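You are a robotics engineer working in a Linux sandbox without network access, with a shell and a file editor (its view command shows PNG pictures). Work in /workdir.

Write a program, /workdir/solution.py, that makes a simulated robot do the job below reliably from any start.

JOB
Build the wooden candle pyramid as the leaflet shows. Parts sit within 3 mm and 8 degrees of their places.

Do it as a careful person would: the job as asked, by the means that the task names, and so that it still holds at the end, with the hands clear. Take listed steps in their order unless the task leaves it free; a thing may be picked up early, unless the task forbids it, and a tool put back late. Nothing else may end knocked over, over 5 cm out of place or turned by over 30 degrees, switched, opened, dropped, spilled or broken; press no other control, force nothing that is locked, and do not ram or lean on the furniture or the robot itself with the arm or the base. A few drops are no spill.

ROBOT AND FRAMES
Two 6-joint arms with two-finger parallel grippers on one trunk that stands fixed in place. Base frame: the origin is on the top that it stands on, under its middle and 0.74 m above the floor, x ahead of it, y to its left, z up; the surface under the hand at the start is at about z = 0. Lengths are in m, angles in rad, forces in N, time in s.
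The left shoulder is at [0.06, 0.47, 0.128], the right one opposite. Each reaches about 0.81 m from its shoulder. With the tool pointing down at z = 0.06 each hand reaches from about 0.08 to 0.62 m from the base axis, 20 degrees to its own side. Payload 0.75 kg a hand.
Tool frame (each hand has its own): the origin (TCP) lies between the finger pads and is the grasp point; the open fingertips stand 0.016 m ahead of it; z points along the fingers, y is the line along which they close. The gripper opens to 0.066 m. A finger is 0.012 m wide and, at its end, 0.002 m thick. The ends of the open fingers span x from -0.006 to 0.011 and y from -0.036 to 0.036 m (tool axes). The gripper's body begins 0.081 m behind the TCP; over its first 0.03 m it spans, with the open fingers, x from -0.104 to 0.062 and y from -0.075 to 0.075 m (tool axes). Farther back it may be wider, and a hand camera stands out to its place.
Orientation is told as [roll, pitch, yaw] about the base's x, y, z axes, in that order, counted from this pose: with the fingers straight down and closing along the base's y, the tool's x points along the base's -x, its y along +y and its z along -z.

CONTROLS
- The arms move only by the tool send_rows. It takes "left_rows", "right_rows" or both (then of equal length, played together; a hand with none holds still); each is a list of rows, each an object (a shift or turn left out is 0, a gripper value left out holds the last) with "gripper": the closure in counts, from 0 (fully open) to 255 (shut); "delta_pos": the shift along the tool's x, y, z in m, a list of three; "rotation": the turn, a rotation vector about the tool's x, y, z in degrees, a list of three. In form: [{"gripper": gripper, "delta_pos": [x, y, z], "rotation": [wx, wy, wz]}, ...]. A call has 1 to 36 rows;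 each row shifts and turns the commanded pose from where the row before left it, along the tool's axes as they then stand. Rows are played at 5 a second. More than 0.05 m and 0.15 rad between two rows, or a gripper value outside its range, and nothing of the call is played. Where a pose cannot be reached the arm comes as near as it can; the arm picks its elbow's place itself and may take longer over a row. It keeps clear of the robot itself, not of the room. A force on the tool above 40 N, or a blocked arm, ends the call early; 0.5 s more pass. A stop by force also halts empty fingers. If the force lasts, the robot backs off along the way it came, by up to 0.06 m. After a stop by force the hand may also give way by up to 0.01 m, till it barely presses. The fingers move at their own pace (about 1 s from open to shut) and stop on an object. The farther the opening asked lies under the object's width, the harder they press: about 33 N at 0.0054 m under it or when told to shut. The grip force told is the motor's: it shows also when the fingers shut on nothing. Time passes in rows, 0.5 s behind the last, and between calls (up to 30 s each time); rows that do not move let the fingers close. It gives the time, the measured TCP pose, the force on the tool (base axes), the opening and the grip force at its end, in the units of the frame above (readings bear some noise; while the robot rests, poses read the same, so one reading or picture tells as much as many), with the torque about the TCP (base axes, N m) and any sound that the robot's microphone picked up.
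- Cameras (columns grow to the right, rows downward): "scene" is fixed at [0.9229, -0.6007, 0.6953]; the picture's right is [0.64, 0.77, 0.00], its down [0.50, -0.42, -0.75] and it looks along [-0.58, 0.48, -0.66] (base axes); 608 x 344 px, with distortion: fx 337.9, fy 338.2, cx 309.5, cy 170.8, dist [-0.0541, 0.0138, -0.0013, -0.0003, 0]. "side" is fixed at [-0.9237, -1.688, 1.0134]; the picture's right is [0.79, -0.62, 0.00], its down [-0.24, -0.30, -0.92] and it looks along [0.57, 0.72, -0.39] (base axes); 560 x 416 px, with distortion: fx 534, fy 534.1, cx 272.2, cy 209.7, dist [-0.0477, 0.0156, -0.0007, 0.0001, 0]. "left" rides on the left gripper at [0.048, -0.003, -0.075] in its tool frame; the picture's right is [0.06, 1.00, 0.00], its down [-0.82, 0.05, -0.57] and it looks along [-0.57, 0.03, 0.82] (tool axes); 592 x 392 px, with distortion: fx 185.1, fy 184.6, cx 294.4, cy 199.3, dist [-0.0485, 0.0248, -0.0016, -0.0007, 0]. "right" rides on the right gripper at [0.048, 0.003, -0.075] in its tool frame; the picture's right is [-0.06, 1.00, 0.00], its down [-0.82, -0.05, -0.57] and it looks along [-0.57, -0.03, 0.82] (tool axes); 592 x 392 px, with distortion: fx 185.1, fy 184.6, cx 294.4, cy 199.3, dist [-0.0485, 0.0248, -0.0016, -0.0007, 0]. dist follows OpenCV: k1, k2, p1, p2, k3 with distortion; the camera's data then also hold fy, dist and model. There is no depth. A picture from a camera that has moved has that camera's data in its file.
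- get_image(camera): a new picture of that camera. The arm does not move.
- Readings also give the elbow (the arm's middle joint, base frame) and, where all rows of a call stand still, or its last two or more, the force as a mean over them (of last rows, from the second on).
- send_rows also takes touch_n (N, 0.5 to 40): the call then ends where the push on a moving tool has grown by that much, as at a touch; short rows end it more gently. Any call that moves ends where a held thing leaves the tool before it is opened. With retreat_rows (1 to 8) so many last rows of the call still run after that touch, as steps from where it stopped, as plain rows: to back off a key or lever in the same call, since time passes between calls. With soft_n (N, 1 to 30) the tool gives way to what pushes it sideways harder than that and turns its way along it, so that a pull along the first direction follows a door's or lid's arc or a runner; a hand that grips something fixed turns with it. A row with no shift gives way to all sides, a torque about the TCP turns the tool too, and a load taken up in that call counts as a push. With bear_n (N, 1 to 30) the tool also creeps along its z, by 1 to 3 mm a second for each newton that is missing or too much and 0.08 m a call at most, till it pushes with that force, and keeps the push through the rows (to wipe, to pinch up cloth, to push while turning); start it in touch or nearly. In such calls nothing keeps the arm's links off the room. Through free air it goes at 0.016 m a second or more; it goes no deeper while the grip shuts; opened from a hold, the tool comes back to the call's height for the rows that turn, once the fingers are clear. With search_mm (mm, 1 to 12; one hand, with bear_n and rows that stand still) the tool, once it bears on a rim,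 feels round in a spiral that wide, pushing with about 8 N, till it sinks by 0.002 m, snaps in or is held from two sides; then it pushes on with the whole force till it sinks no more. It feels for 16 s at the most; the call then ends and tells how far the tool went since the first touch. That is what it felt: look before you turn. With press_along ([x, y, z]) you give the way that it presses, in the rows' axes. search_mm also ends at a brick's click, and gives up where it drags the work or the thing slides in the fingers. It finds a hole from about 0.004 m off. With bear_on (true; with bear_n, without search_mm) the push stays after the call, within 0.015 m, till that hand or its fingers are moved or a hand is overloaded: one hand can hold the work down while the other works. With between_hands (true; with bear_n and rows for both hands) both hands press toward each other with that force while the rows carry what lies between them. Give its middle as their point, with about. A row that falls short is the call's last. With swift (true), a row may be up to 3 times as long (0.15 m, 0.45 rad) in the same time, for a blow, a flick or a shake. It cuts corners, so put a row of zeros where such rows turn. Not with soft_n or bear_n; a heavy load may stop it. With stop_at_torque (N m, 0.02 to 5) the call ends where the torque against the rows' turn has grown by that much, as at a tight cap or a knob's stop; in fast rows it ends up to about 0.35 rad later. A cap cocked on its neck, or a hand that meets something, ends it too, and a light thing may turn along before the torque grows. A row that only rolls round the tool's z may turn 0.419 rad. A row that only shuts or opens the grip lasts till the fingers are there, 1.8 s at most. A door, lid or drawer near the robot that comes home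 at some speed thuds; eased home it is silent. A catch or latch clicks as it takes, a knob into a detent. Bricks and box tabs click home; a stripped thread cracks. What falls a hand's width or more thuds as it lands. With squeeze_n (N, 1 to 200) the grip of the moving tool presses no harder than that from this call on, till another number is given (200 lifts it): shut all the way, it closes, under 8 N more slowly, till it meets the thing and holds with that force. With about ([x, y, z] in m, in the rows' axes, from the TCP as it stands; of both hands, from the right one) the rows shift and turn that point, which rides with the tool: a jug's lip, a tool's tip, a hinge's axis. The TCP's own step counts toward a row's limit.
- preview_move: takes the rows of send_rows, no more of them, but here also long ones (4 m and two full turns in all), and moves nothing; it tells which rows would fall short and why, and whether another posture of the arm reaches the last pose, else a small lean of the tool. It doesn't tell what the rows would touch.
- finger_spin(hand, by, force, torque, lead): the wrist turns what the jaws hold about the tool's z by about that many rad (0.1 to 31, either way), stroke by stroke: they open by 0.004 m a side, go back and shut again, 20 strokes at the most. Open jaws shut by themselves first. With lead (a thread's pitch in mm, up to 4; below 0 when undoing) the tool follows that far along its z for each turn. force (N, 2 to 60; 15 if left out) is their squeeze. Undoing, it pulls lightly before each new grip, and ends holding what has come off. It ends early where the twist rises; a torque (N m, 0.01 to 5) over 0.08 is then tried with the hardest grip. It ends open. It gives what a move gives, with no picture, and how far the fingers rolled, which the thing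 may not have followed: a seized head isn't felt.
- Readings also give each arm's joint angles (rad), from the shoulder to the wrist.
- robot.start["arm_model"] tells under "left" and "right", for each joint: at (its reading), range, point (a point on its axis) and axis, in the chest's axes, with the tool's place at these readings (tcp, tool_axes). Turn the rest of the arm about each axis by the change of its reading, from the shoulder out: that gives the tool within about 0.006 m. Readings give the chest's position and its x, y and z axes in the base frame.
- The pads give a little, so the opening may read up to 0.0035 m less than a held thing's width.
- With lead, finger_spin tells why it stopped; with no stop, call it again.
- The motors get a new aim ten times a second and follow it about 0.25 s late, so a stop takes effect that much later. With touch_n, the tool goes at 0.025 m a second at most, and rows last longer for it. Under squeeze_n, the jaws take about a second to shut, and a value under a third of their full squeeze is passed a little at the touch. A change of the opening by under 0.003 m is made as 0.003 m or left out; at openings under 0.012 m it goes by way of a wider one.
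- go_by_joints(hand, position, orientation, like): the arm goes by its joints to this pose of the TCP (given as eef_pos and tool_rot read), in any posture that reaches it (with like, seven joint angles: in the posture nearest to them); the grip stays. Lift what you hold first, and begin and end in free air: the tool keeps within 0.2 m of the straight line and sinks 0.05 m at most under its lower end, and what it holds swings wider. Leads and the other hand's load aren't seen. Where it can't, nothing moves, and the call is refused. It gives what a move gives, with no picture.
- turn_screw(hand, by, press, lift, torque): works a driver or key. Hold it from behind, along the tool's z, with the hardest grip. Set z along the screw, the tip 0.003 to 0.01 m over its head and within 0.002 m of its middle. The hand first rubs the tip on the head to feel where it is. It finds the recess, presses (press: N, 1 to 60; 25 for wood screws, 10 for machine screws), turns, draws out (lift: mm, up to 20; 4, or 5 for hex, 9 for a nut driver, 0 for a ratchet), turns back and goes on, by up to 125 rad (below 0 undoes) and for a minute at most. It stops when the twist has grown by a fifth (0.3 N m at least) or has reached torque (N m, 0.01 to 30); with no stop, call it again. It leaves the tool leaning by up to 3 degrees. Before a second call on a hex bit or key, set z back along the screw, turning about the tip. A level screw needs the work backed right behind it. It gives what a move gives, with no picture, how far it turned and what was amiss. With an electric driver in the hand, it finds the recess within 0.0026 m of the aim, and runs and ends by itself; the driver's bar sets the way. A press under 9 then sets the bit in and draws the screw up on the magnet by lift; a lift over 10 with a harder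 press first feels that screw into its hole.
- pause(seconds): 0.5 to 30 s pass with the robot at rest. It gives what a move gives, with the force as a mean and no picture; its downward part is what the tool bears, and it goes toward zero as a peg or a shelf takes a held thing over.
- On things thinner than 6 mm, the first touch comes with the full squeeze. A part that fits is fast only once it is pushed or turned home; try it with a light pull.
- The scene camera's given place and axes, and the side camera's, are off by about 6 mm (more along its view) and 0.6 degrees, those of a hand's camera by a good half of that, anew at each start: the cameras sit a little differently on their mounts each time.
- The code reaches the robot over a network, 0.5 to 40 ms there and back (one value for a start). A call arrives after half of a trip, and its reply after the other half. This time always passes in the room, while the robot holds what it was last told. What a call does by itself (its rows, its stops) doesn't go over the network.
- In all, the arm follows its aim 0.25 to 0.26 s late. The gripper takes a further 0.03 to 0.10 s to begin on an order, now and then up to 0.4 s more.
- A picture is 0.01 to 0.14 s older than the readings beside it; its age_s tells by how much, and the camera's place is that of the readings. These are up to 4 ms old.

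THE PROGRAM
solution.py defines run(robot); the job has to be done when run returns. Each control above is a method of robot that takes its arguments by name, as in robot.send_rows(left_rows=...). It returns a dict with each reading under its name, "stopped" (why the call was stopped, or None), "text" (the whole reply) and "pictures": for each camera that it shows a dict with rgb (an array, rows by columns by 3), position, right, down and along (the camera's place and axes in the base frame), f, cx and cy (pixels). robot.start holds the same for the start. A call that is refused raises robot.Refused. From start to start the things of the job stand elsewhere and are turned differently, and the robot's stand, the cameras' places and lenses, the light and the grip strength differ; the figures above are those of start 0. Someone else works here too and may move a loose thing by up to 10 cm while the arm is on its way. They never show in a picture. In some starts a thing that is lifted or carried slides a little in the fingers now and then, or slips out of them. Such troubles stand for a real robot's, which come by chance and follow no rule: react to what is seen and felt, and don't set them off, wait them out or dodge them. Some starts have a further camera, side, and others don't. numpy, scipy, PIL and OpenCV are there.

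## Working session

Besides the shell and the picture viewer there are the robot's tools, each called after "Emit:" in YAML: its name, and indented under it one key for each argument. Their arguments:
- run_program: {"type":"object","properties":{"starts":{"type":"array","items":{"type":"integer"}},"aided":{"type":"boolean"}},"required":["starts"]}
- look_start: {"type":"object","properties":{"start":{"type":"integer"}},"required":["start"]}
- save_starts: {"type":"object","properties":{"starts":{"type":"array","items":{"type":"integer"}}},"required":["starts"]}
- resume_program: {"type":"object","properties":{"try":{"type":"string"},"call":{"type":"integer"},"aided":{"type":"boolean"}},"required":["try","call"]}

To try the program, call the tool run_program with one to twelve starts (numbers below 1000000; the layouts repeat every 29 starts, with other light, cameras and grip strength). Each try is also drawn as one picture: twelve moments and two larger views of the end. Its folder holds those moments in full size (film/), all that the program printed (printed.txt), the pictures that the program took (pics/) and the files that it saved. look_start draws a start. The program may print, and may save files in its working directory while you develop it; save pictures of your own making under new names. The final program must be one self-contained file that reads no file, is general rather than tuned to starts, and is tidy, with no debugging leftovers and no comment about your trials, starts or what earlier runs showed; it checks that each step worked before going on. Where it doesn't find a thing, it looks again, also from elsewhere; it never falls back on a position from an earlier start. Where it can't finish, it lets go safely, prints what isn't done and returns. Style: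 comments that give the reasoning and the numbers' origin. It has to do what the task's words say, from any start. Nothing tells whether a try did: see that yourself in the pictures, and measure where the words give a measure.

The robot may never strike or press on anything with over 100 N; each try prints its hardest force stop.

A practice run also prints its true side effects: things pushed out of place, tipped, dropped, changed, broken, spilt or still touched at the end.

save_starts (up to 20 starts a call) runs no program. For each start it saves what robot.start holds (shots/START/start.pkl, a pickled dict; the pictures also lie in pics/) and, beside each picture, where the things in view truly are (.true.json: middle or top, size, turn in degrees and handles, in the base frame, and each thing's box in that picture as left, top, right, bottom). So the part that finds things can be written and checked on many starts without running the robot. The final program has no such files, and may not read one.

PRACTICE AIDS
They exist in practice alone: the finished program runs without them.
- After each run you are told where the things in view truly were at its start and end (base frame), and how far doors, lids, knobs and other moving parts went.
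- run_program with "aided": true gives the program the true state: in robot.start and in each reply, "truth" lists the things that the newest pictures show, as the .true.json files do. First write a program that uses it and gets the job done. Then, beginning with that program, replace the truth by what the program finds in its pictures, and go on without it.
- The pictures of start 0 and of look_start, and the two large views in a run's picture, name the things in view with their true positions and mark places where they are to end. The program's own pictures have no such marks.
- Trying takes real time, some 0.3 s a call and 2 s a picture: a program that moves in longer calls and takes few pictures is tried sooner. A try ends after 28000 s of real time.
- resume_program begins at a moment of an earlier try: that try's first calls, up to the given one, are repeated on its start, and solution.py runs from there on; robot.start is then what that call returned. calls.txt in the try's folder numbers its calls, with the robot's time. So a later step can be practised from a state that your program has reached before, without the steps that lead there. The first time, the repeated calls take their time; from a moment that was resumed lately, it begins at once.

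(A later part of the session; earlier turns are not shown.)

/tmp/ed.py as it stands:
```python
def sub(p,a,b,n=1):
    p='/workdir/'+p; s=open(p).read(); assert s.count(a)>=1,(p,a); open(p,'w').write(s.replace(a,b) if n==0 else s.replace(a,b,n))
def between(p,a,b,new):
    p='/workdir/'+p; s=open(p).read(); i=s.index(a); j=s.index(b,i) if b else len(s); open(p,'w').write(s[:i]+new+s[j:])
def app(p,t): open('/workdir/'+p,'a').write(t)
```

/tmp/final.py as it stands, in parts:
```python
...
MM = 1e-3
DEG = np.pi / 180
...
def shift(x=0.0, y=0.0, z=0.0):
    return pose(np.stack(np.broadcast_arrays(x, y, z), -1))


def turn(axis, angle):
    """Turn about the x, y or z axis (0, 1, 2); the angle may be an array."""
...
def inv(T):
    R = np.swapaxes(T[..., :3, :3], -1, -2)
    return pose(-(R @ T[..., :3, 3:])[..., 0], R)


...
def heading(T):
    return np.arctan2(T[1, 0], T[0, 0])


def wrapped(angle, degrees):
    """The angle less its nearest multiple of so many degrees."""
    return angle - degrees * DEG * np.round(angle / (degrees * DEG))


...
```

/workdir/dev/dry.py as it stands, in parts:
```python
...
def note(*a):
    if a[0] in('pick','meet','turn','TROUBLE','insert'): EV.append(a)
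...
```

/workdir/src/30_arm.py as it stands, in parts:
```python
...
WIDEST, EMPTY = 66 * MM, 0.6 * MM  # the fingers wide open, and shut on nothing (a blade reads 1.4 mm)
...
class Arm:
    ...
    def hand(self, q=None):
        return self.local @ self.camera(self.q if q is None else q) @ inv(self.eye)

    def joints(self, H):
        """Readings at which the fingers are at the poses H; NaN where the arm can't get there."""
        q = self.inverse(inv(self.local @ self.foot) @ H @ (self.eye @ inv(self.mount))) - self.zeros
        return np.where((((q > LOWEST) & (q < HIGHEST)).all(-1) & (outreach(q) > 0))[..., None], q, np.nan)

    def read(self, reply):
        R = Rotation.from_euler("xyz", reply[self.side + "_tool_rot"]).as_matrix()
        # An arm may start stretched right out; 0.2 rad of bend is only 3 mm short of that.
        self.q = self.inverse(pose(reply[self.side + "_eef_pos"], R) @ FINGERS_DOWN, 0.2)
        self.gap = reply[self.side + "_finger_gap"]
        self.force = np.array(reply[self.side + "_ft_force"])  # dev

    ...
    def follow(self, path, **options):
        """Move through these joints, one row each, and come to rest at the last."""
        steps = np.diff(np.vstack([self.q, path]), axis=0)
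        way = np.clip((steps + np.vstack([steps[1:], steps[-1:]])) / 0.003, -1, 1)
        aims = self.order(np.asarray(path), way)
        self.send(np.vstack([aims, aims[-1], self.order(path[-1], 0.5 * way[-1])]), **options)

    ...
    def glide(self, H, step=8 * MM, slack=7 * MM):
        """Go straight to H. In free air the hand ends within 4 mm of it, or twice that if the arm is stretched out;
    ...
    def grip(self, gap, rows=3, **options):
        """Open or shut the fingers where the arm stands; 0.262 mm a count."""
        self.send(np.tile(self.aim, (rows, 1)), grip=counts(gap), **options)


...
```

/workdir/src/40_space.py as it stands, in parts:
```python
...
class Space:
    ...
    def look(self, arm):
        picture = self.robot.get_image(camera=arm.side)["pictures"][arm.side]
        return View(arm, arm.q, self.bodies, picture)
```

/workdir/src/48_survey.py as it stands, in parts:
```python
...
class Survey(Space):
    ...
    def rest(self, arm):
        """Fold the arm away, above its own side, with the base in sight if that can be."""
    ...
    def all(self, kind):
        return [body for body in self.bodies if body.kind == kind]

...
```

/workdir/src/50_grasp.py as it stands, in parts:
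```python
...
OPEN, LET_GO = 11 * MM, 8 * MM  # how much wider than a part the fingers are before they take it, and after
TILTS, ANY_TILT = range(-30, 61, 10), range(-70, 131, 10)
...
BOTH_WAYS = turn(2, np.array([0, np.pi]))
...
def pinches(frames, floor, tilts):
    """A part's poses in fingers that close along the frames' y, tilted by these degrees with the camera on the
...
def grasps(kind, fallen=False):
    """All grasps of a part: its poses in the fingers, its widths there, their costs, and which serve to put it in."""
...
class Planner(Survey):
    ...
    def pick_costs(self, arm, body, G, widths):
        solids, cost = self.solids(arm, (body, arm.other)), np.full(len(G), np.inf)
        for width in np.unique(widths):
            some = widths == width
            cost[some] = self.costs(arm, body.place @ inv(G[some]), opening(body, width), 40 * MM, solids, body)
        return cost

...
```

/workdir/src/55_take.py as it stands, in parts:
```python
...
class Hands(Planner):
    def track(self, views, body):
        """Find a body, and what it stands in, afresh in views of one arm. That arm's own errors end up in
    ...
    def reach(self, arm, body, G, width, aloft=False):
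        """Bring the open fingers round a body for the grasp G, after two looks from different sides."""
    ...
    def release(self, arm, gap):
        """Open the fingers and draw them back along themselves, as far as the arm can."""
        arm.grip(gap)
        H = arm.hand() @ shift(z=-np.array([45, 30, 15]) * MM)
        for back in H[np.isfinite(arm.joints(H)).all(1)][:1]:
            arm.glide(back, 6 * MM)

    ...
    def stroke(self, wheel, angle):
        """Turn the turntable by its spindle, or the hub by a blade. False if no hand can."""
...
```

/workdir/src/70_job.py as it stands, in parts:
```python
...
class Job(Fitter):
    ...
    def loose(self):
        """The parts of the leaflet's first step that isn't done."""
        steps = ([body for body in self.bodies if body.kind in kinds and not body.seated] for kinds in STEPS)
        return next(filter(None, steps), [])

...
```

```bash
cd /workdir; ./show 047_start148 'pick|grip [a-z]|swung|TROUBLE|meet|insert|SEATED|confirm|found|STOP|down!|shut|turn|inspect' 130 2>/dev/null | head -50
```

```text
900  pick vane right 90 [-0.0 3.0 -9.0] 10
904  TROUBLE the vane lies the other way round
904  pick vane right 73.3 [15.8 -3.3 7.3] 14
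914  shut 13.7 14
917  grip vane 0.57 108 [-0.3 -0.1 0.5 -58.1 -46.0 2.6]
917  down! vane
924  pick vane right 117 [61.9 -6.8 4.4] 2.6
935  shut 1.4 2.6
938  grip vane 0.6 88.9 [-0.1 -0.2 0.6 4.1 12.4 2.1]
939  meet [0.231 -0.124 0.286] 30
940  grip vane 0.719 88.9 [-0.2 -0.0 -0.4 -7.7 -10.4 3.4]
952  shut 7 7.7
957  grip vane 0.709 64.9 [-0.2 0.3 -0.6 20.2 8.8 -9.8]
959  insert vane left 1.38 [-0.7 0.6 0.7 -0.5 1.7 1.2]
961  grip vane 0.583 63.1 [0.3 -0.2 -0.0 -1.2 5.0 0.3]
980  SEATED vane [0.7 0.1 0.5 -6.7 38.7 2.3]
996  inspect -0.2/0.50 1.8/0.24
996  inspect 0.0/0.70 0.8/0.41
996  inspect -0.1/0.63 1.2/0.45
996  inspect 0.5/0.60 1.4/0.25
996  inspect -0.2/0.59 0.9/0.28
996  inspect -0.1/0.68 1.1/0.59
996  pick star left 30 [0.0 0.0 31.1] 6.6
1009  shut 6.1 6.6
1012  grip star 0.464 54.5 [-0.8 -0.0 -0.0 1.5 -20.9 -3.3]
1014  insert star left 0.701 [-0.9 0.3 1.1 -0.1 1.2 0.1]
1016  grip star 0.567 54.3 [-0.1 0.0 1.2 0.4 7.1 0.9]
1035  SEATED star [-0.3 -0.3 -0.2 -1.3 -1.6 10.9]
1035  turn hub -31.5 left 0.942
1053  turned -31.3
1067  inspect -0.3/0.65 -0.2/0.55
1067  inspect 0.3/0.69 1.0/0.47
1067  inspect 0.3/0.75 3.4/0.30
1067  inspect 0.3/0.65 4.4/0.18
1067  inspect 0.2/0.71 0.5/0.67
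1067  inspect 0.0/0.64 0.7/0.61
1067  inspect 0.1/0.70 3.3/0.21
```

```bash
cd /workdir; python3 - <<'E'
exec(open('/tmp/ed.py').read())
between('src/55_take.py','    def stroke(self, wheel, angle):',None,'''    def stroke(self, wheel, angle):
        """Turn the turntable by its spindle, or the hub by a blade. False if no hand can."""
        handles = [body for body in self.all("vane") if body.parent is wheel]
        if handles:
            # Gripped, a vane would work loose. It is pushed along between fingers that stand 2.5 mm off its blade's
            # edges, where that is widest: 95 mm from the axis. The hub lags by that gap (1.7 degrees) and by the vane's
            # play in its slot (2.7). On a short way back, the other finger sets the vane straight again.
            G, cost = pinches(shift(73.8 * MM, 0, 8.1 * MM) @ turn(0, 28.5 * DEG) @ BOTH_WAYS, -7, TILTS)
            width, gap, ends = WIDEST - OPEN, 44.8 * MM, angle + np.sign(angle) * np.array([1.7 + 2.7, -1.7]) * DEG
        else:
            (G, widths, cost, _), handles, gap, ends = grasps(wheel.kind), [wheel], 0, [angle]
            G, cost, width = G[widths == widths[0]], cost[widths == widths[0]], widths[0]
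        start, ways = wheel.own, []
        for arm, handle in ((arm, handle) for arm in self.arms if not arm.held for handle in handles):
            along = []
            for turned in np.linspace(0, ends[0], 5):
                wheel.own = start @ turn(2, turned)
                along.append(self.pick_costs(arm, handle, G, np.full(len(G), width)))
            total = cost + np.max(along, 0)
            ways.append((total.min(), arm, handle, G[total.argmin()]))
        wheel.own = start
        cost, arm, handle, G = min(ways, key=lambda way: way[0])
        if np.isinf(cost):
            return False
        note("turn", wheel, angle / DEG, arm.side, cost)
        self.rest(arm.other)
        self.reach(arm, handle, G, width)
        arm.grip(gap)
        arm.failures.pop()
        axis, H = wheel.place, arm.hand()
        try:
            for first, last in zip([0, *ends], ends):
                turns = np.linspace(first, last, 6 + int(abs(last - first) / (3 * DEG)))
                arc = arm.joints(axis @ turn(2, turns[1:]) @ inv(axis) @ H)
                if np.isfinite(arc[0]).all():
                    arm.follow(arc[np.isfinite(arc).all(1).cumprod() > 0])
            arm.glide(arm.hand())
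        finally:
            wheel.own = wheel.own @ turn(2, heading(inv(axis) @ arm.hand() @ inv(H) @ axis) + angle - ends[-1])
            self.release(arm, width + OPEN)
        self.track([self.look(arm)], handle)
        note("turned", heading(inv(start) @ wheel.own) / DEG, "vanes", *[wrapped(heading(b.own), 60) / DEG for b in handles if b is not wheel])
        return True
''')
E
./cfg 046_start148 900 99
```

```text
(no output)
```

Emit:
resume_program:
  try: "046_start148"
  call: 900

```text
start 148: the program ran to its end; ended at 2012 s after 190 calls; force stops 0; side effects: none; picture: runs/048_start148/film.png
truly, at the start (base frame, m): pyramid base middle [0.367, 0.024, 0.016], turned -92.0 degrees; wooden pillar middle [0.47, 0.38, 0.069], turned -90.0 degrees; red candle middle [0.41, 0.38, 0.043], turned -90.0 degrees; wooden pillar middle [0.47, 0.32, 0.069], turned -90.0 degrees; red candle middle [0.41, 0.32, 0.043], turned -90.0 degrees; wooden pillar middle [0.47, 0.26, 0.069], turned -90.0 degrees; red candle middle [0.41, 0.26, 0.043], turned -90.0 degrees; pyramid turntable middle [0.19, 0.229, 0.075], turned 34.0 degrees; little fir tree middle [0.22, 0.035, 0.026], turned -9.0 degrees; little snowman middle [0.099, 0.331, 0.026], turned 155.0 degrees; little bell middle [0.185, 0.101, 0.024], turned -26.0 degrees; three-armed yoke middle [0.3, -0.185, 0.007], turned -90.0 degrees; vane hub middle [0.474, -0.469, 0.024], turned 15.0 degrees; wooden vane middle [0.086, -0.086, 0.011], turned -131.0 degrees; wooden vane middle [0.121, -0.174, 0.011], turned -171.0 degrees; wooden vane middle [0.538, -0.277, 0.011], turned -56.0 degrees
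truly, at the end (base frame, m): pyramid base middle [0.367, 0.025, 0.016], turned -92.0 degrees; wooden pillar middle [0.335, 0.084, 0.079], turned -123.0 degrees; red candle middle [0.283, 0.028, 0.053], turned -77.0 degrees; wooden pillar middle [0.331, -0.033, 0.079], turned -167.0 degrees; red candle middle [0.411, 0.095, 0.053], turned 163.0 degrees; wooden pillar middle [0.435, 0.022, 0.079], turned -107.0 degrees; red candle middle [0.406, -0.049, 0.053], turned 106.0 degrees; pyramid turntable middle [0.367, 0.025, 0.093], turned 28.0 degrees; little fir tree middle [0.381, -0.002, 0.06], turned -160.0 degrees; little snowman middle [0.383, 0.05, 0.06], turned -86.0 degrees; little bell middle [0.338, 0.026, 0.058], turned -164.0 degrees; three-armed yoke middle [0.383, 0.025, 0.131], turned -92.0 degrees; vane hub middle [0.367, 0.025, 0.176], turned -32.0 degrees; wooden vane middle [0.313, -0.004, 0.189], turned -152.0 degrees; wooden vane middle [0.369, 0.086, 0.189], turned 88.0 degrees; wooden vane middle [0.314, 0.056, 0.189], turned 150.0 degrees
Trying again: the vane lies the other way round.
real 404 pics 42 moves 321 cpu 42 calls 1090 MB 246
```

```bash
cd /workdir; ./show 048_start148 'TROUBLE|SEATED|STOP|turn' 130 2>/dev/null | head -50; grep -n "turned" rep
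```

```text
904  TROUBLE the vane lies the other way round
982  SEATED vane [0.3 0.0 0.6 10.9 38.4 2.2]
1038  SEATED star [0.5 0.1 -0.3 -2.3 -4.8 -7.2]
1038  turn hub -31 left 0.94
1057  turned -32.4 vanes 0.434 0.694 -0.0894 0.0518 0.35 0.319
1057  turn hub 1.46 left 0.879
1074  turned 1.78 vanes -0.154 0.506 -0.625 0.369 0.711 0.00968
16:        elif k=='turned': out.append('=%s'%w[3])
```

```bash
cd /workdir && ./save ctx12a && ./cfg x 0 99 && wc -l solution.py && ls runs | tail -5
```

```text
2630 solution.py
046_start154
046_start155
046_start156
047_start148
048_start148
```

Emit:
run_program:
  starts: [157,158,159,160,161,162,163,164,165,166]

```text
start 157: the program ran to its end; ended at 1989 s after 1096 calls; force stops 0; side effects: none; picture: runs/049_start157/film.png
truly, at the start (base frame, m): pyramid base middle [0.345, -0.079, 0.016], turned -95.0 degrees; wooden pillar middle [0.468, 0.294, 0.069], turned -91.0 degrees; red candle middle [0.408, 0.294, 0.043], turned -91.0 degrees; wooden pillar middle [0.467, 0.234, 0.069], turned -91.0 degrees; red candle middle [0.407, 0.234, 0.043], turned -91.0 degrees; wooden pillar middle [0.467, 0.174, 0.069], turned -91.0 degrees; red candle middle [0.407, 0.174, 0.043], turned -91.0 degrees; pyramid turntable middle [0.313, 0.11, 0.075], turned -80.0 degrees; little fir tree middle [0.284, 0.239, 0.026], turned -24.0 degrees; little snowman middle [0.548, 0.292, 0.026], turned 122.0 degrees; little bell middle [0.219, 0.16, 0.024], turned 130.0 degrees; three-armed yoke middle [0.3, -0.285, 0.007], turned -90.0 degrees; vane hub middle [0.127, -0.087, 0.024], turned 15.0 degrees; wooden vane middle [0.43, -0.288, 0.027], turned -124.0 degrees; wooden vane middle [0.331, -0.439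, 0.011], turned -13.0 degrees; wooden vane middle [0.542, -0.474, 0.011], turned -75.0 degrees
truly, at the end (base frame, m): pyramid base middle [0.345, -0.079, 0.016], turned -95.0 degrees; wooden pillar middle [0.316, -0.018, 0.079], turned -126.0 degrees; red candle middle [0.263, -0.072, 0.053], turned -111.0 degrees; wooden pillar middle [0.306, -0.135, 0.079], turned -156.0 degrees; red candle middle [0.393, -0.011, 0.053], turned 115.0 degrees; wooden pillar middle [0.413, -0.085, 0.079], turned 161.0 degrees; red candle middle [0.381, -0.155, 0.053], turned -35.0 degrees; pyramid turntable middle [0.346, -0.079, 0.093], turned -96.0 degrees; little fir tree middle [0.357, -0.107, 0.06], turned 121.0 degrees; little snowman middle [0.364, -0.055, 0.06], turned 148.0 degrees; little bell middle [0.316, -0.077, 0.058], turned 94.0 degrees; three-armed yoke middle [0.339, -0.065, 0.131], turned 25.0 degrees; vane hub middle [0.345, -0.079, 0.176], turned 25.0 degrees; wooden vane middle [0.401, -0.054, 0.189], turned 25.0 degrees; wooden vane middle [0.34, -0.141, 0.189], turned -95.0 degrees; wooden vane middle [0.29, -0.105, 0.189], turned -155.0 degrees
real 2085 pics 276 moves 1419 cpu 206 calls 1096 MB 418

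start 158: the program ran to its end; ended at 2164 s after 1137 calls; force stops 0; side effects: none; picture: runs/049_start158/film.png
truly, at the start (base frame, m): pyramid base middle [0.291, 0.053, 0.016], turned 0.0 degrees; wooden pillar middle [0.468, 0.386, 0.069], turned -88.0 degrees; red candle middle [0.408, 0.384, 0.043], turned -88.0 degrees; wooden pillar middle [0.471, 0.326, 0.069], turned -88.0 degrees; red candle middle [0.411, 0.324, 0.043], turned -88.0 degrees; wooden pillar middle [0.473, 0.266, 0.069], turned -88.0 degrees; red candle middle [0.413, 0.264, 0.043], turned -88.0 degrees; pyramid turntable middle [0.286, 0.259, 0.075], turned 179.0 degrees; little fir tree middle [0.367, 0.506, 0.026], turned 5.0 degrees; little snowman middle [0.316, 0.337, 0.026], turned 48.0 degrees; little bell middle [0.238, 0.36, 0.024], turned -42.0 degrees; three-armed yoke middle [0.3, -0.175, 0.007], turned -82.0 degrees; vane hub middle [0.163, -0.289, 0.024], turned -109.0 degrees; wooden vane middle [0.34, -0.463, 0.011], turned -99.0 degrees; wooden vane middle [0.45, -0.175, 0.026], turned 0.0 degrees; wooden vane middle [0.49, -0.01, 0.011], turned 92.0 degrees
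truly, at the end (base frame, m): pyramid base middle [0.291, 0.054, 0.016], turned 0.0 degrees; wooden pillar middle [0.29, 0.122, 0.079], turned -134.0 degrees; red candle middle [0.219, 0.094, 0.053], turned -105.0 degrees; wooden pillar middle [0.232, 0.019, 0.079], turned -107.0 degrees; red candle middle [0.363, 0.095, 0.053], turned 165.0 degrees; wooden pillar middle [0.35, 0.02, 0.079], turned -134.0 degrees; red candle middle [0.29, -0.03, 0.053], turned -150.0 degrees; pyramid turntable middle [0.29, 0.054, 0.093], turned -98.0 degrees; little fir tree middle [0.309, 0.078, 0.06], turned 12.0 degrees; little snowman middle [0.26, 0.058, 0.06], turned -63.0 degrees; little bell middle [0.302, 0.025, 0.058], turned 145.0 degrees; three-armed yoke middle [0.278, 0.046, 0.131], turned 120.0 degrees; vane hub middle [0.291, 0.054, 0.176], turned 59.0 degrees; wooden vane middle [0.229, 0.055, 0.189], turned 179.0 degrees; wooden vane middle [0.261, 0.107, 0.189], turned 119.0 degrees; wooden vane middle [0.259, 0.001, 0.189], turned -121.0 degrees
Trying again: the left hand is held up.
Trying again: the vane is not where it was.
Trying again: the vane is not where it was.
Trying again: the vane is not where it was.
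real 2124 pics 300 moves 1404 cpu 233 calls 1137 MB 402

start 159: the program ran to its end; ended at 1896 s after 1040 calls; force stops 0; side effects: none; picture: runs/049_start159/film.png
truly, at the start (base frame, m): pyramid base middle [0.34, -0.02, 0.016], turned -90.0 degrees; wooden pillar middle [0.378, 0.391, 0.069], turned -88.0 degrees; red candle middle [0.318, 0.389, 0.043], turned -88.0 degrees; wooden pillar middle [0.379, 0.331, 0.069], turned -88.0 degrees; red candle middle [0.319, 0.329, 0.043], turned -88.0 degrees; wooden pillar middle [0.381, 0.271, 0.069], turned -88.0 degrees; red candle middle [0.321, 0.269, 0.043], turned -88.0 degrees; pyramid turntable middle [0.135, 0.311, 0.075], turned 104.0 degrees; little fir tree middle [0.313, 0.211, 0.026], turned -40.0 degrees; little snowman middle [0.191, 0.42, 0.026], turned 176.0 degrees; little bell middle [0.43, 0.114, 0.024], turned -88.0 degrees; three-armed yoke middle [0.196, -0.22, 0.007], turned -171.0 degrees; vane hub middle [0.213, -0.417, 0.024], turned 134.0 degrees; wooden vane middle [0.167, 0.042, 0.011], turned -17.0 degrees; wooden vane middle [0.557, -0.224, 0.011], turned 46.0 degrees; wooden vane middle [0.592, -0.383, 0.011], turned -13.0 degrees
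truly, at the end (base frame, m): pyramid base middle [0.34, -0.02, 0.016], turned -90.0 degrees; wooden pillar middle [0.306, 0.039, 0.079], turned -137.0 degrees; red candle middle [0.382, 0.052, 0.053], turned -98.0 degrees; wooden pillar middle [0.408, -0.02, 0.079], turned -105.0 degrees; red candle middle [0.257, -0.02, 0.053], turned -45.0 degrees; wooden pillar middle [0.306, -0.079, 0.079], turned -135.0 degrees; red candle middle [0.382, -0.092, 0.053], turned -165.0 degrees; pyramid turntable middle [0.34, -0.02, 0.093], turned 151.0 degrees; little fir tree middle [0.355, -0.046, 0.06], turned 81.0 degrees; little snowman middle [0.355, 0.006, 0.06], turned -160.0 degrees; little bell middle [0.309, -0.021, 0.058], turned -161.0 degrees; three-armed yoke middle [0.356, -0.02, 0.131], turned -90.0 degrees; vane hub middle [0.34, -0.02, 0.176], turned 29.0 degrees; wooden vane middle [0.392, -0.052, 0.189], turned -31.0 degrees; wooden vane middle [0.287, 0.011, 0.189], turned 149.0 degrees; wooden vane middle [0.339, -0.082, 0.189], turned -91.0 degrees
real 1919 pics 288 moves 1266 cpu 184 calls 1040 MB 409

start 160: the program ran to its end; ended at 1556 s after 876 calls; force stops 0; side effects: cp vane0 is still touched; picture: runs/049_start160/film.png
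truly, at the start (base frame, m): pyramid base middle [0.361, 0.079, 0.016], turned -89.0 degrees; wooden pillar middle [0.452, 0.443, 0.069], turned -99.0 degrees; red candle middle [0.392, 0.453, 0.043], turned -99.0 degrees; wooden pillar middle [0.442, 0.384, 0.069], turned -99.0 degrees; red candle middle [0.383, 0.393, 0.043], turned -99.0 degrees; wooden pillar middle [0.433, 0.325, 0.069], turned -99.0 degrees; red candle middle [0.374, 0.334, 0.043], turned -99.0 degrees; pyramid turntable middle [0.091, 0.281, 0.075], turned -177.0 degrees; little fir tree middle [0.197, 0.492, 0.026], turned 175.0 degrees; little snowman middle [0.548, 0.472, 0.026], turned 154.0 degrees; little bell middle [0.238, 0.284, 0.024], turned -99.0 degrees; three-armed yoke middle [0.25, -0.199, 0.007], turned 1.0 degrees; vane hub middle [0.08, -0.22, 0.024], turned 93.0 degrees; wooden vane middle [0.45, -0.075, 0.026], turned 0.0 degrees; wooden vane middle [0.622, -0.366, 0.011], turned -40.0 degrees; wooden vane middle [0.582, -0.183, 0.011], turned -57.0 degrees
truly, at the end (base frame, m): pyramid base middle [0.361, 0.079, 0.016], turned -89.0 degrees; wooden pillar middle [0.429, 0.08, 0.079], turned -119.0 degrees; red candle middle [0.405, 0.008, 0.053], turned -118.0 degrees; wooden pillar middle [0.329, 0.019, 0.079], turned -178.0 degrees; red candle middle [0.401, 0.152, 0.053], turned 153.0 degrees; wooden pillar middle [0.326, 0.137, 0.079], turned -134.0 degrees; red candle middle [0.278, 0.077, 0.053], turned -73.0 degrees; pyramid turntable middle [0.362, 0.079, 0.093], turned -89.0 degrees; little fir tree middle [0.378, 0.054, 0.06], turned 87.0 degrees; little snowman middle [0.376, 0.106, 0.06], turned 155.0 degrees; little bell middle [0.332, 0.078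, 0.058], turned 38.0 degrees; three-armed yoke middle [0.354, 0.065, 0.131], turned 151.0 degrees; vane hub middle [0.361, 0.079, 0.176], turned -53.0 degrees; wooden vane middle [0.45, -0.076, 0.069], turned 0.0 degrees; wooden vane middle [0.324, 0.127, 0.191], turned 127.0 degrees; wooden vane middle [0.3, 0.071, 0.188], turned -173.0 degrees
Trying again: there is no place to put the vane down.
Trying again: there is no place to put the vane down.
Trying again: there is no place to put the vane down.
Trying again: there is no place to put the vane down.
Trying again: there is no place to put the vane down.
Trying again: there is no place to put the vane down.
Trying again: there is no place to put the vane down.
Trying again: there is no place to put the vane down.
Trying again: there is no place to put the vane down.
Trying again: there is no place to put the vane down.
progress")
<run_path>.Trouble: ten goes brought no progress

real 1633 pics 245 moves 1010 cpu 183 calls 876 MB 397

start 161: the program ran to its end; ended at 2005 s after 1082 calls; force stops 0; side effects: none; picture: runs/049_start161/film.png
truly, at the start (base frame, m): pyramid base middle [0.239, -0.049, 0.016], turned 171.0 degrees; wooden pillar middle [0.471, 0.272, 0.069], turned -89.0 degrees; red candle middle [0.411, 0.271, 0.043], turned -89.0 degrees; wooden pillar middle [0.472, 0.212, 0.069], turned -89.0 degrees; red candle middle [0.412, 0.211, 0.043], turned -89.0 degrees; wooden pillar middle [0.473, 0.152, 0.069], turned -89.0 degrees; red candle middle [0.413, 0.151, 0.043], turned -89.0 degrees; pyramid turntable middle [0.19, 0.172, 0.075], turned 132.0 degrees; little fir tree middle [0.335, 0.344, 0.026], turned 72.0 degrees; little snowman middle [0.288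, 0.142, 0.026], turned -76.0 degrees; little bell middle [0.134, 0.315, 0.024], turned 149.0 degrees; three-armed yoke middle [0.207, -0.286, 0.007], turned 19.0 degrees; vane hub middle [0.644, -0.347, 0.024], turned 99.0 degrees; wooden vane middle [0.265, -0.524, 0.011], turned 153.0 degrees; wooden vane middle [0.445, -0.127, 0.011], turned -118.0 degrees; wooden vane middle [0.523, -0.327, 0.011], turned -52.0 degrees
truly, at the end (base frame, m): pyramid base middle [0.239, -0.049, 0.016], turned 171.0 degrees; wooden pillar middle [0.186, -0.006, 0.079], turned -127.0 degrees; red candle middle [0.252, 0.033, 0.053], turned -159.0 degrees; wooden pillar middle [0.302, -0.024, 0.079], turned -144.0 degrees; red candle middle [0.162, -0.078, 0.053], turned -86.0 degrees; wooden pillar middle [0.228, -0.116, 0.079], turned -131.0 degrees; red candle middle [0.304, -0.101, 0.053], turned -24.0 degrees; pyramid turntable middle [0.239, -0.049, 0.093], turned 52.0 degrees; little fir tree middle [0.211, -0.061, 0.06], turned -10.0 degrees; little snowman middle [0.263, -0.067, 0.06], turned 84.0 degrees; little bell middle [0.243, -0.019, 0.058], turned -24.0 degrees; three-armed yoke middle [0.253, -0.042, 0.131], turned -69.0 degrees; vane hub middle [0.24, -0.049, 0.176], turned -129.0 degrees; wooden vane middle [0.3, -0.058, 0.189], turned -9.0 degrees; wooden vane middle [0.278, -0.001, 0.189], turned 51.0 degrees; wooden vane middle [0.201, -0.097, 0.189], turned -129.0 degrees
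Trying again: the turntable is not where it was.
Trying again: the rail is not where it was.
real 2050 pics 304 moves 1338 cpu 211 calls 1082 MB 395

start 162: the program ran to its end; ended at 1810 s after 1005 calls; force stops 0; side effects: none; picture: runs/049_start162/film.png
truly, at the start (base frame, m): pyramid base middle [0.29, 0.047, 0.016], turned -90.0 degrees; wooden pillar middle [0.456, 0.395, 0.069], turned -81.0 degrees; red candle middle [0.397, 0.386, 0.043], turned -81.0 degrees; wooden pillar middle [0.465, 0.336, 0.069], turned -81.0 degrees; red candle middle [0.406, 0.327, 0.043], turned -81.0 degrees; wooden pillar middle [0.474, 0.277, 0.069], turned -81.0 degrees; red candle middle [0.415, 0.268, 0.043], turned -81.0 degrees; pyramid turntable middle [0.303, 0.219, 0.075], turned 91.0 degrees; little fir tree middle [0.43, 0.151, 0.026], turned 67.0 degrees; little snowman middle [0.261, 0.361, 0.026], turned 93.0 degrees; little bell middle [0.306, 0.505, 0.024], turned -53.0 degrees; three-armed yoke middle [0.303, -0.205, 0.007], turned -85.0 degrees; vane hub middle [0.263, -0.345, 0.024], turned -179.0 degrees; wooden vane middle [0.468, -0.105, 0.026], turned -1.0 degrees; wooden vane middle [0.559, -0.265, 0.011], turned -36.0 degrees; wooden vane middle [0.068, -0.215, 0.011], turned -146.0 degrees
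truly, at the end (base frame, m): pyramid base middle [0.29, 0.047, 0.016], turned -90.0 degrees; wooden pillar middle [0.256, 0.105, 0.079], turned -136.0 degrees; red candle middle [0.332, 0.119, 0.053], turned -180.0 degrees; wooden pillar middle [0.358, 0.047, 0.079], turned -90.0 degrees; red candle middle [0.207, 0.047, 0.053], turned -60.0 degrees; wooden pillar middle [0.256, -0.012, 0.079], turned -149.0 degrees; red candle middle [0.332, -0.025, 0.053], turned -135.0 degrees; pyramid turntable middle [0.29, 0.047, 0.093], turned 31.0 degrees; little fir tree middle [0.305, 0.021, 0.06], turned -126.0 degrees; little snowman middle [0.306, 0.073, 0.06], turned -131.0 degrees; little bell middle [0.26, 0.047, 0.058], turned 159.0 degrees; three-armed yoke middle [0.283, 0.061, 0.131], turned 30.0 degrees; vane hub middle [0.29, 0.047, 0.176], turned -90.0 degrees; wooden vane middle [0.343, 0.078, 0.189], turned 30.0 degrees; wooden vane middle [0.237, 0.077, 0.189], turned 150.0 degrees; wooden vane middle [0.29, -0.015, 0.189], turned -90.0 degrees
real 1867 pics 265 moves 1206 cpu 202 calls 1005 MB 394

start 163: the program ran to its end; ended at 2202 s after 1154 calls; force stops 0; side effects: none; picture: runs/049_start163/film.png
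truly, at the start (base frame, m): pyramid base middle [0.21, 0.109, 0.016], turned -180.0 degrees; wooden pillar middle [0.386, 0.433, 0.069], turned -103.0 degrees; red candle middle [0.327, 0.447, 0.043], turned -103.0 degrees; wooden pillar middle [0.372, 0.375, 0.069], turned -103.0 degrees; red candle middle [0.314, 0.388, 0.043], turned -103.0 degrees; wooden pillar middle [0.358, 0.316, 0.069], turned -103.0 degrees; red candle middle [0.3, 0.33, 0.043], turned -103.0 degrees; pyramid turntable middle [0.15, 0.326, 0.075], turned 55.0 degrees; little fir tree middle [0.543, 0.407, 0.026], turned 44.0 degrees; little snowman middle [0.225, 0.531, 0.026], turned 87.0 degrees; little bell middle [0.19, 0.417, 0.024], turned 92.0 degrees; three-armed yoke middle [0.242, -0.123, 0.007], turned -91.0 degrees; vane hub middle [0.274, -0.264, 0.024], turned -171.0 degrees; wooden vane middle [0.386, 0.079, 0.011], turned 79.0 degrees; wooden vane middle [0.26, -0.42, 0.011], turned -2.0 degrees; wooden vane middle [0.518, -0.148, 0.011], turned -95.0 degrees
truly, at the end (base frame, m): pyramid base middle [0.21, 0.109, 0.016], turned -180.0 degrees; wooden pillar middle [0.211, 0.04, 0.079], turned -165.0 degrees; red candle middle [0.283, 0.067, 0.053], turned -119.0 degrees; wooden pillar middle [0.269, 0.143, 0.079], turned -180.0 degrees; red candle middle [0.139, 0.067, 0.053], turned 178.0 degrees; wooden pillar middle [0.151, 0.143, 0.079], turned -150.0 degrees; red candle middle [0.21, 0.191, 0.053], turned -89.0 degrees; pyramid turntable middle [0.211, 0.109, 0.093], turned 60.0 degrees; little fir tree middle [0.184, 0.093, 0.06], turned 165.0 degrees; little snowman middle [0.237, 0.094, 0.06], turned 58.0 degrees; little bell middle [0.21, 0.138, 0.058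], turned 137.0 degrees; three-armed yoke middle [0.198, 0.117, 0.131], turned 60.0 degrees; vane hub middle [0.211, 0.108, 0.176], turned -1.0 degrees; wooden vane middle [0.149, 0.109, 0.189], turned 179.0 degrees; wooden vane middle [0.18, 0.162, 0.189], turned 119.0 degrees; wooden vane middle [0.241, 0.055, 0.189], turned -61.0 degrees
Trying again: the yoke is not where it was.
real 2261 pics 299 moves 1547 cpu 229 calls 1154 MB 397

start 164: the program ran to its end; ended at 1846 s after 1039 calls; force stops 0; side effects: none; picture: runs/049_start164/film.png
truly, at the start (base frame, m): pyramid base middle [0.24, 0.08, 0.016], turned -90.0 degrees; wooden pillar middle [0.382, 0.414, 0.069], turned -98.0 degrees; red candle middle [0.322, 0.422, 0.043], turned -98.0 degrees; wooden pillar middle [0.373, 0.355, 0.069], turned -98.0 degrees; red candle middle [0.314, 0.363, 0.043], turned -98.0 degrees; wooden pillar middle [0.365, 0.295, 0.069], turned -98.0 degrees; red candle middle [0.306, 0.304, 0.043], turned -98.0 degrees; pyramid turntable middle [0.036, 0.211, 0.075], turned 0.0 degrees; little fir tree middle [0.073, 0.108, 0.026], turned -129.0 degrees; little snowman middle [0.227, 0.403, 0.026], turned -117.0 degrees; little bell middle [0.445, 0.5, 0.024], turned 40.0 degrees; three-armed yoke middle [0.159, -0.139, 0.007], turned -32.0 degrees; vane hub middle [0.215, -0.281, 0.024], turned 90.0 degrees; wooden vane middle [0.325, -0.099, 0.027], turned -178.0 degrees; wooden vane middle [0.05, -0.31, 0.011], turned -36.0 degrees; wooden vane middle [0.348, -0.155, 0.026], turned 1.0 degrees
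truly, at the end (base frame, m): pyramid base middle [0.24, 0.08, 0.016], turned -90.0 degrees; wooden pillar middle [0.206, 0.021, 0.079], turned 180.0 degrees; red candle middle [0.282, 0.008, 0.053], turned -164.0 degrees; wooden pillar middle [0.308, 0.08, 0.079], turned 165.0 degrees; red candle middle [0.157, 0.08, 0.053], turned -45.0 degrees; wooden pillar middle [0.206, 0.139, 0.079], turned -120.0 degrees; red candle middle [0.282, 0.152, 0.053], turned 180.0 degrees; pyramid turntable middle [0.24, 0.08, 0.093], turned 30.0 degrees; little fir tree middle [0.255, 0.054, 0.06], turned 170.0 degrees; little snowman middle [0.255, 0.106, 0.06], turned -176.0 degrees; little bell middle [0.21, 0.08, 0.058], turned 86.0 degrees; three-armed yoke middle [0.256, 0.08, 0.131], turned -90.0 degrees; vane hub middle [0.24, 0.08, 0.176], turned 92.0 degrees; wooden vane middle [0.188, 0.047, 0.189], turned -148.0 degrees; wooden vane middle [0.292, 0.113, 0.189], turned 32.0 degrees; wooden vane middle [0.242, 0.019, 0.189], turned -88.0 degrees
Trying again: the yoke is not where it was.
real 1865 pics 268 moves 1233 cpu 190 calls 1039 MB 401

start 165: the program ran to its end; ended at 2009 s after 1096 calls; force stops 0; side effects: none; picture: runs/049_start165/film.png
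truly, at the start (base frame, m): pyramid base middle [0.34, -0.02, 0.016], turned -90.0 degrees; wooden pillar middle [0.47, 0.327, 0.069], turned -91.0 degrees; red candle middle [0.41, 0.328, 0.043], turned -91.0 degrees; wooden pillar middle [0.469, 0.267, 0.069], turned -91.0 degrees; red candle middle [0.409, 0.268, 0.043], turned -91.0 degrees; wooden pillar middle [0.468, 0.207, 0.069], turned -91.0 degrees; red candle middle [0.408, 0.208, 0.043], turned -91.0 degrees; pyramid turntable middle [0.204, 0.219, 0.075], turned -102.0 degrees; little fir tree middle [0.205, -0.149, 0.026], turned 98.0 degrees; little snowman middle [0.42, 0.125, 0.026], turned 17.0 degrees; little bell middle [0.331, 0.398, 0.024], turned -140.0 degrees; three-armed yoke middle [0.3, -0.218, 0.007], turned -90.0 degrees; vane hub middle [0.169, -0.355, 0.024], turned 51.0 degrees; wooden vane middle [0.631, -0.209, 0.011], turned 88.0 degrees; wooden vane middle [0.468, -0.209, 0.011], turned -96.0 degrees; wooden vane middle [0.449, -0.274, 0.026], turned -1.0 degrees
truly, at the end (base frame, m): pyramid base middle [0.34, -0.02, 0.016], turned -90.0 degrees; wooden pillar middle [0.306, 0.039, 0.079], turned -135.0 degrees; red candle middle [0.257, -0.02, 0.053], turned -75.0 degrees; wooden pillar middle [0.306, -0.079, 0.079], turned -166.0 degrees; red candle middle [0.382, 0.052, 0.053], turned -180.0 degrees; wooden pillar middle [0.408, -0.02, 0.079], turned -76.0 degrees; red candle middle [0.382, -0.092, 0.053], turned 88.0 degrees; pyramid turntable middle [0.34, -0.02, 0.093], turned -92.0 degrees; little fir tree middle [0.354, -0.046, 0.06], turned 78.0 degrees; little snowman middle [0.356, 0.005, 0.06], turned -94.0 degrees; little bell middle [0.31, -0.019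, 0.058], turned -37.0 degrees; three-armed yoke middle [0.332, -0.033, 0.131], turned 150.0 degrees; vane hub middle [0.34, -0.02, 0.176], turned -151.0 degrees; wooden vane middle [0.393, -0.052, 0.189], turned -31.0 degrees; wooden vane middle [0.34, -0.082, 0.189], turned -90.0 degrees; wooden vane middle [0.342, 0.041, 0.189], turned 89.0 degrees
Trying again: the vane sits badly.
real 2130 pics 280 moves 1439 cpu 222 calls 1096 MB 404

start 166: the program ran to its end; ended at 1890 s after 1036 calls; force stops 0; side effects: none; picture: runs/049_start166/film.png
truly, at the start (base frame, m): pyramid base middle [0.275, 0.023, 0.016], turned -88.0 degrees; wooden pillar middle [0.414, 0.388, 0.069], turned -108.0 degrees; red candle middle [0.357, 0.407, 0.043], turned -108.0 degrees; wooden pillar middle [0.396, 0.331, 0.069], turned -108.0 degrees; red candle middle [0.339, 0.35, 0.043], turned -108.0 degrees; wooden pillar middle [0.377, 0.274, 0.069], turned -108.0 degrees; red candle middle [0.32, 0.293, 0.043], turned -108.0 degrees; pyramid turntable middle [0.217, 0.272, 0.075], turned 78.0 degrees; little fir tree middle [0.26, 0.165, 0.026], turned -164.0 degrees; little snowman middle [0.477, 0.337, 0.026], turned -34.0 degrees; little bell middle [0.242, 0.411, 0.024], turned 41.0 degrees; three-armed yoke middle [0.082, -0.291, 0.007], turned 10.0 degrees; vane hub middle [0.243, -0.441, 0.024], turned 165.0 degrees; wooden vane middle [0.4, -0.125, 0.026], turned 0.0 degrees; wooden vane middle [0.4, -0.175, 0.026], turned 0.0 degrees; wooden vane middle [0.531, -0.246, 0.011], turned 67.0 degrees
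truly, at the end (base frame, m): pyramid base middle [0.275, 0.023, 0.016], turned -88.0 degrees; wooden pillar middle [0.244, -0.037, 0.079], turned 167.0 degrees; red candle middle [0.319, -0.048, 0.053], turned 152.0 degrees; wooden pillar middle [0.344, 0.025, 0.079], turned -118.0 degrees; red candle middle [0.192, 0.02, 0.053], turned -88.0 degrees; wooden pillar middle [0.239, 0.08, 0.079], turned -134.0 degrees; red candle middle [0.315, 0.096, 0.053], turned 167.0 degrees; pyramid turntable middle [0.276, 0.023, 0.093], turned 152.0 degrees; little fir tree middle [0.291, -0.002, 0.06], turned -45.0 degrees; little snowman middle [0.29, 0.049, 0.06], turned 27.0 degrees; little bell middle [0.245, 0.022, 0.058], turned -65.0 degrees; three-armed yoke middle [0.268, 0.009, 0.131], turned 152.0 degrees; vane hub middle [0.275, 0.023, 0.176], turned -28.0 degrees; wooden vane middle [0.273, 0.084, 0.189], turned 92.0 degrees; wooden vane middle [0.277, -0.038, 0.189], turned -88.0 degrees; wooden vane middle [0.223, -0.01, 0.189], turned -148.0 degrees
Trying again: the turntable is not where it was.
real 1978 pics 276 moves 1332 cpu 191 calls 1036 MB 394
```

```bash
cd /workdir && ./rep 049 200
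```

```text
start157  @90:CLOSER bellS90 ..4.. belL @245:TURN54.4r=53 ..11.. vanR> @776:TURN90l=86.8 vanR>(82) vanR> @918:TURN60l=57 vanR>(76) staL @1061:TURN-20.1l=-20.8 BUILT
start158 S82 ..4.. snoL @234:TURN39.4l=38.3 ..12.. vanR> @798:TURN-90l=-91.6 vanL [844 left hand is held up] @844:TURN-30r [847 vane LOST](87) vanR>v vanL [937 vane LOST] vanL [958 vane LOST] vanL>(145) staL @
start159 S83 ..4.. snoL @251:TURN-53.5r=-53.3 ..3.. pilL canLv ..12.. staL @1005:TURN-27.4r=-28.4 BUILT
start160 S82 ..4.. belL @235:TURN52.3l=52 ..9.. vanR @623:TURN-30r=-30.9 ..4.. vanR> vanRv [876 there is no place to put vane down]v [876 there is no place to put vane down]v [876 there is no place to put vane
start161 S82 turL {96 STOPPED stopped in row 5 (left hand): the held thing left the tool; } [98 turntable LOST] <found turntable 0 [0.193 0.177 0.001]> ..4.. belL @282:TURN-37.1r=-36.4 ..8.. hubR [617 rail LOS
start162 S83 ..4.. snoL @239:TURN-48.7l=-48.3 ..15.. staL @970:TURN-33.2r=-33 BUILT
start163 S82 ..4.. belL @235:TURN-12.5l=-12.3 ..7.. yokR [535 yoke LOST] <found yoke 0 [0.213 -0.191 0.002]> yokR(76) hubR vanR> @700:TURN60r=59.3 ..4.. vanR> @945:TURN-90l=-89.2 vanL>v vanR(103) staL @1103:TU
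start164 S82 ..4.. snoL @235:TURN-47l=-45 @253:TURN-2.02l=-1.56 pilL(74) ..6.. yokL [517 yoke LOST] <found yoke 0 [0.101 -0.124 0.000]> yokR(81) ..4.. vanR @749:TURN60l=58.8 vanR vanR> vanRv vanR>(85) staL @10
start165 S82 ..4.. treR @245:TURN44.8r=44.2 ..3.. pilL canLv canL>(81) ..8.. vanR [836 vane sits badly] @836:PUSH vane vanR> vanR> @958:TURN60r=58.3(81) staL @1059:TURN-19.5r=-20.4 BUILT
start166 S83 turL [89 turntable LOST] <found turntable 0 [0.178 0.241 0.000]> ..4.. belL @254:TURN53.4l=50.9 @272:TURN2.43r=2.11 pilL(78) ..14.. staL @1003:TURN-4.82l=-5.05 BUILT
```

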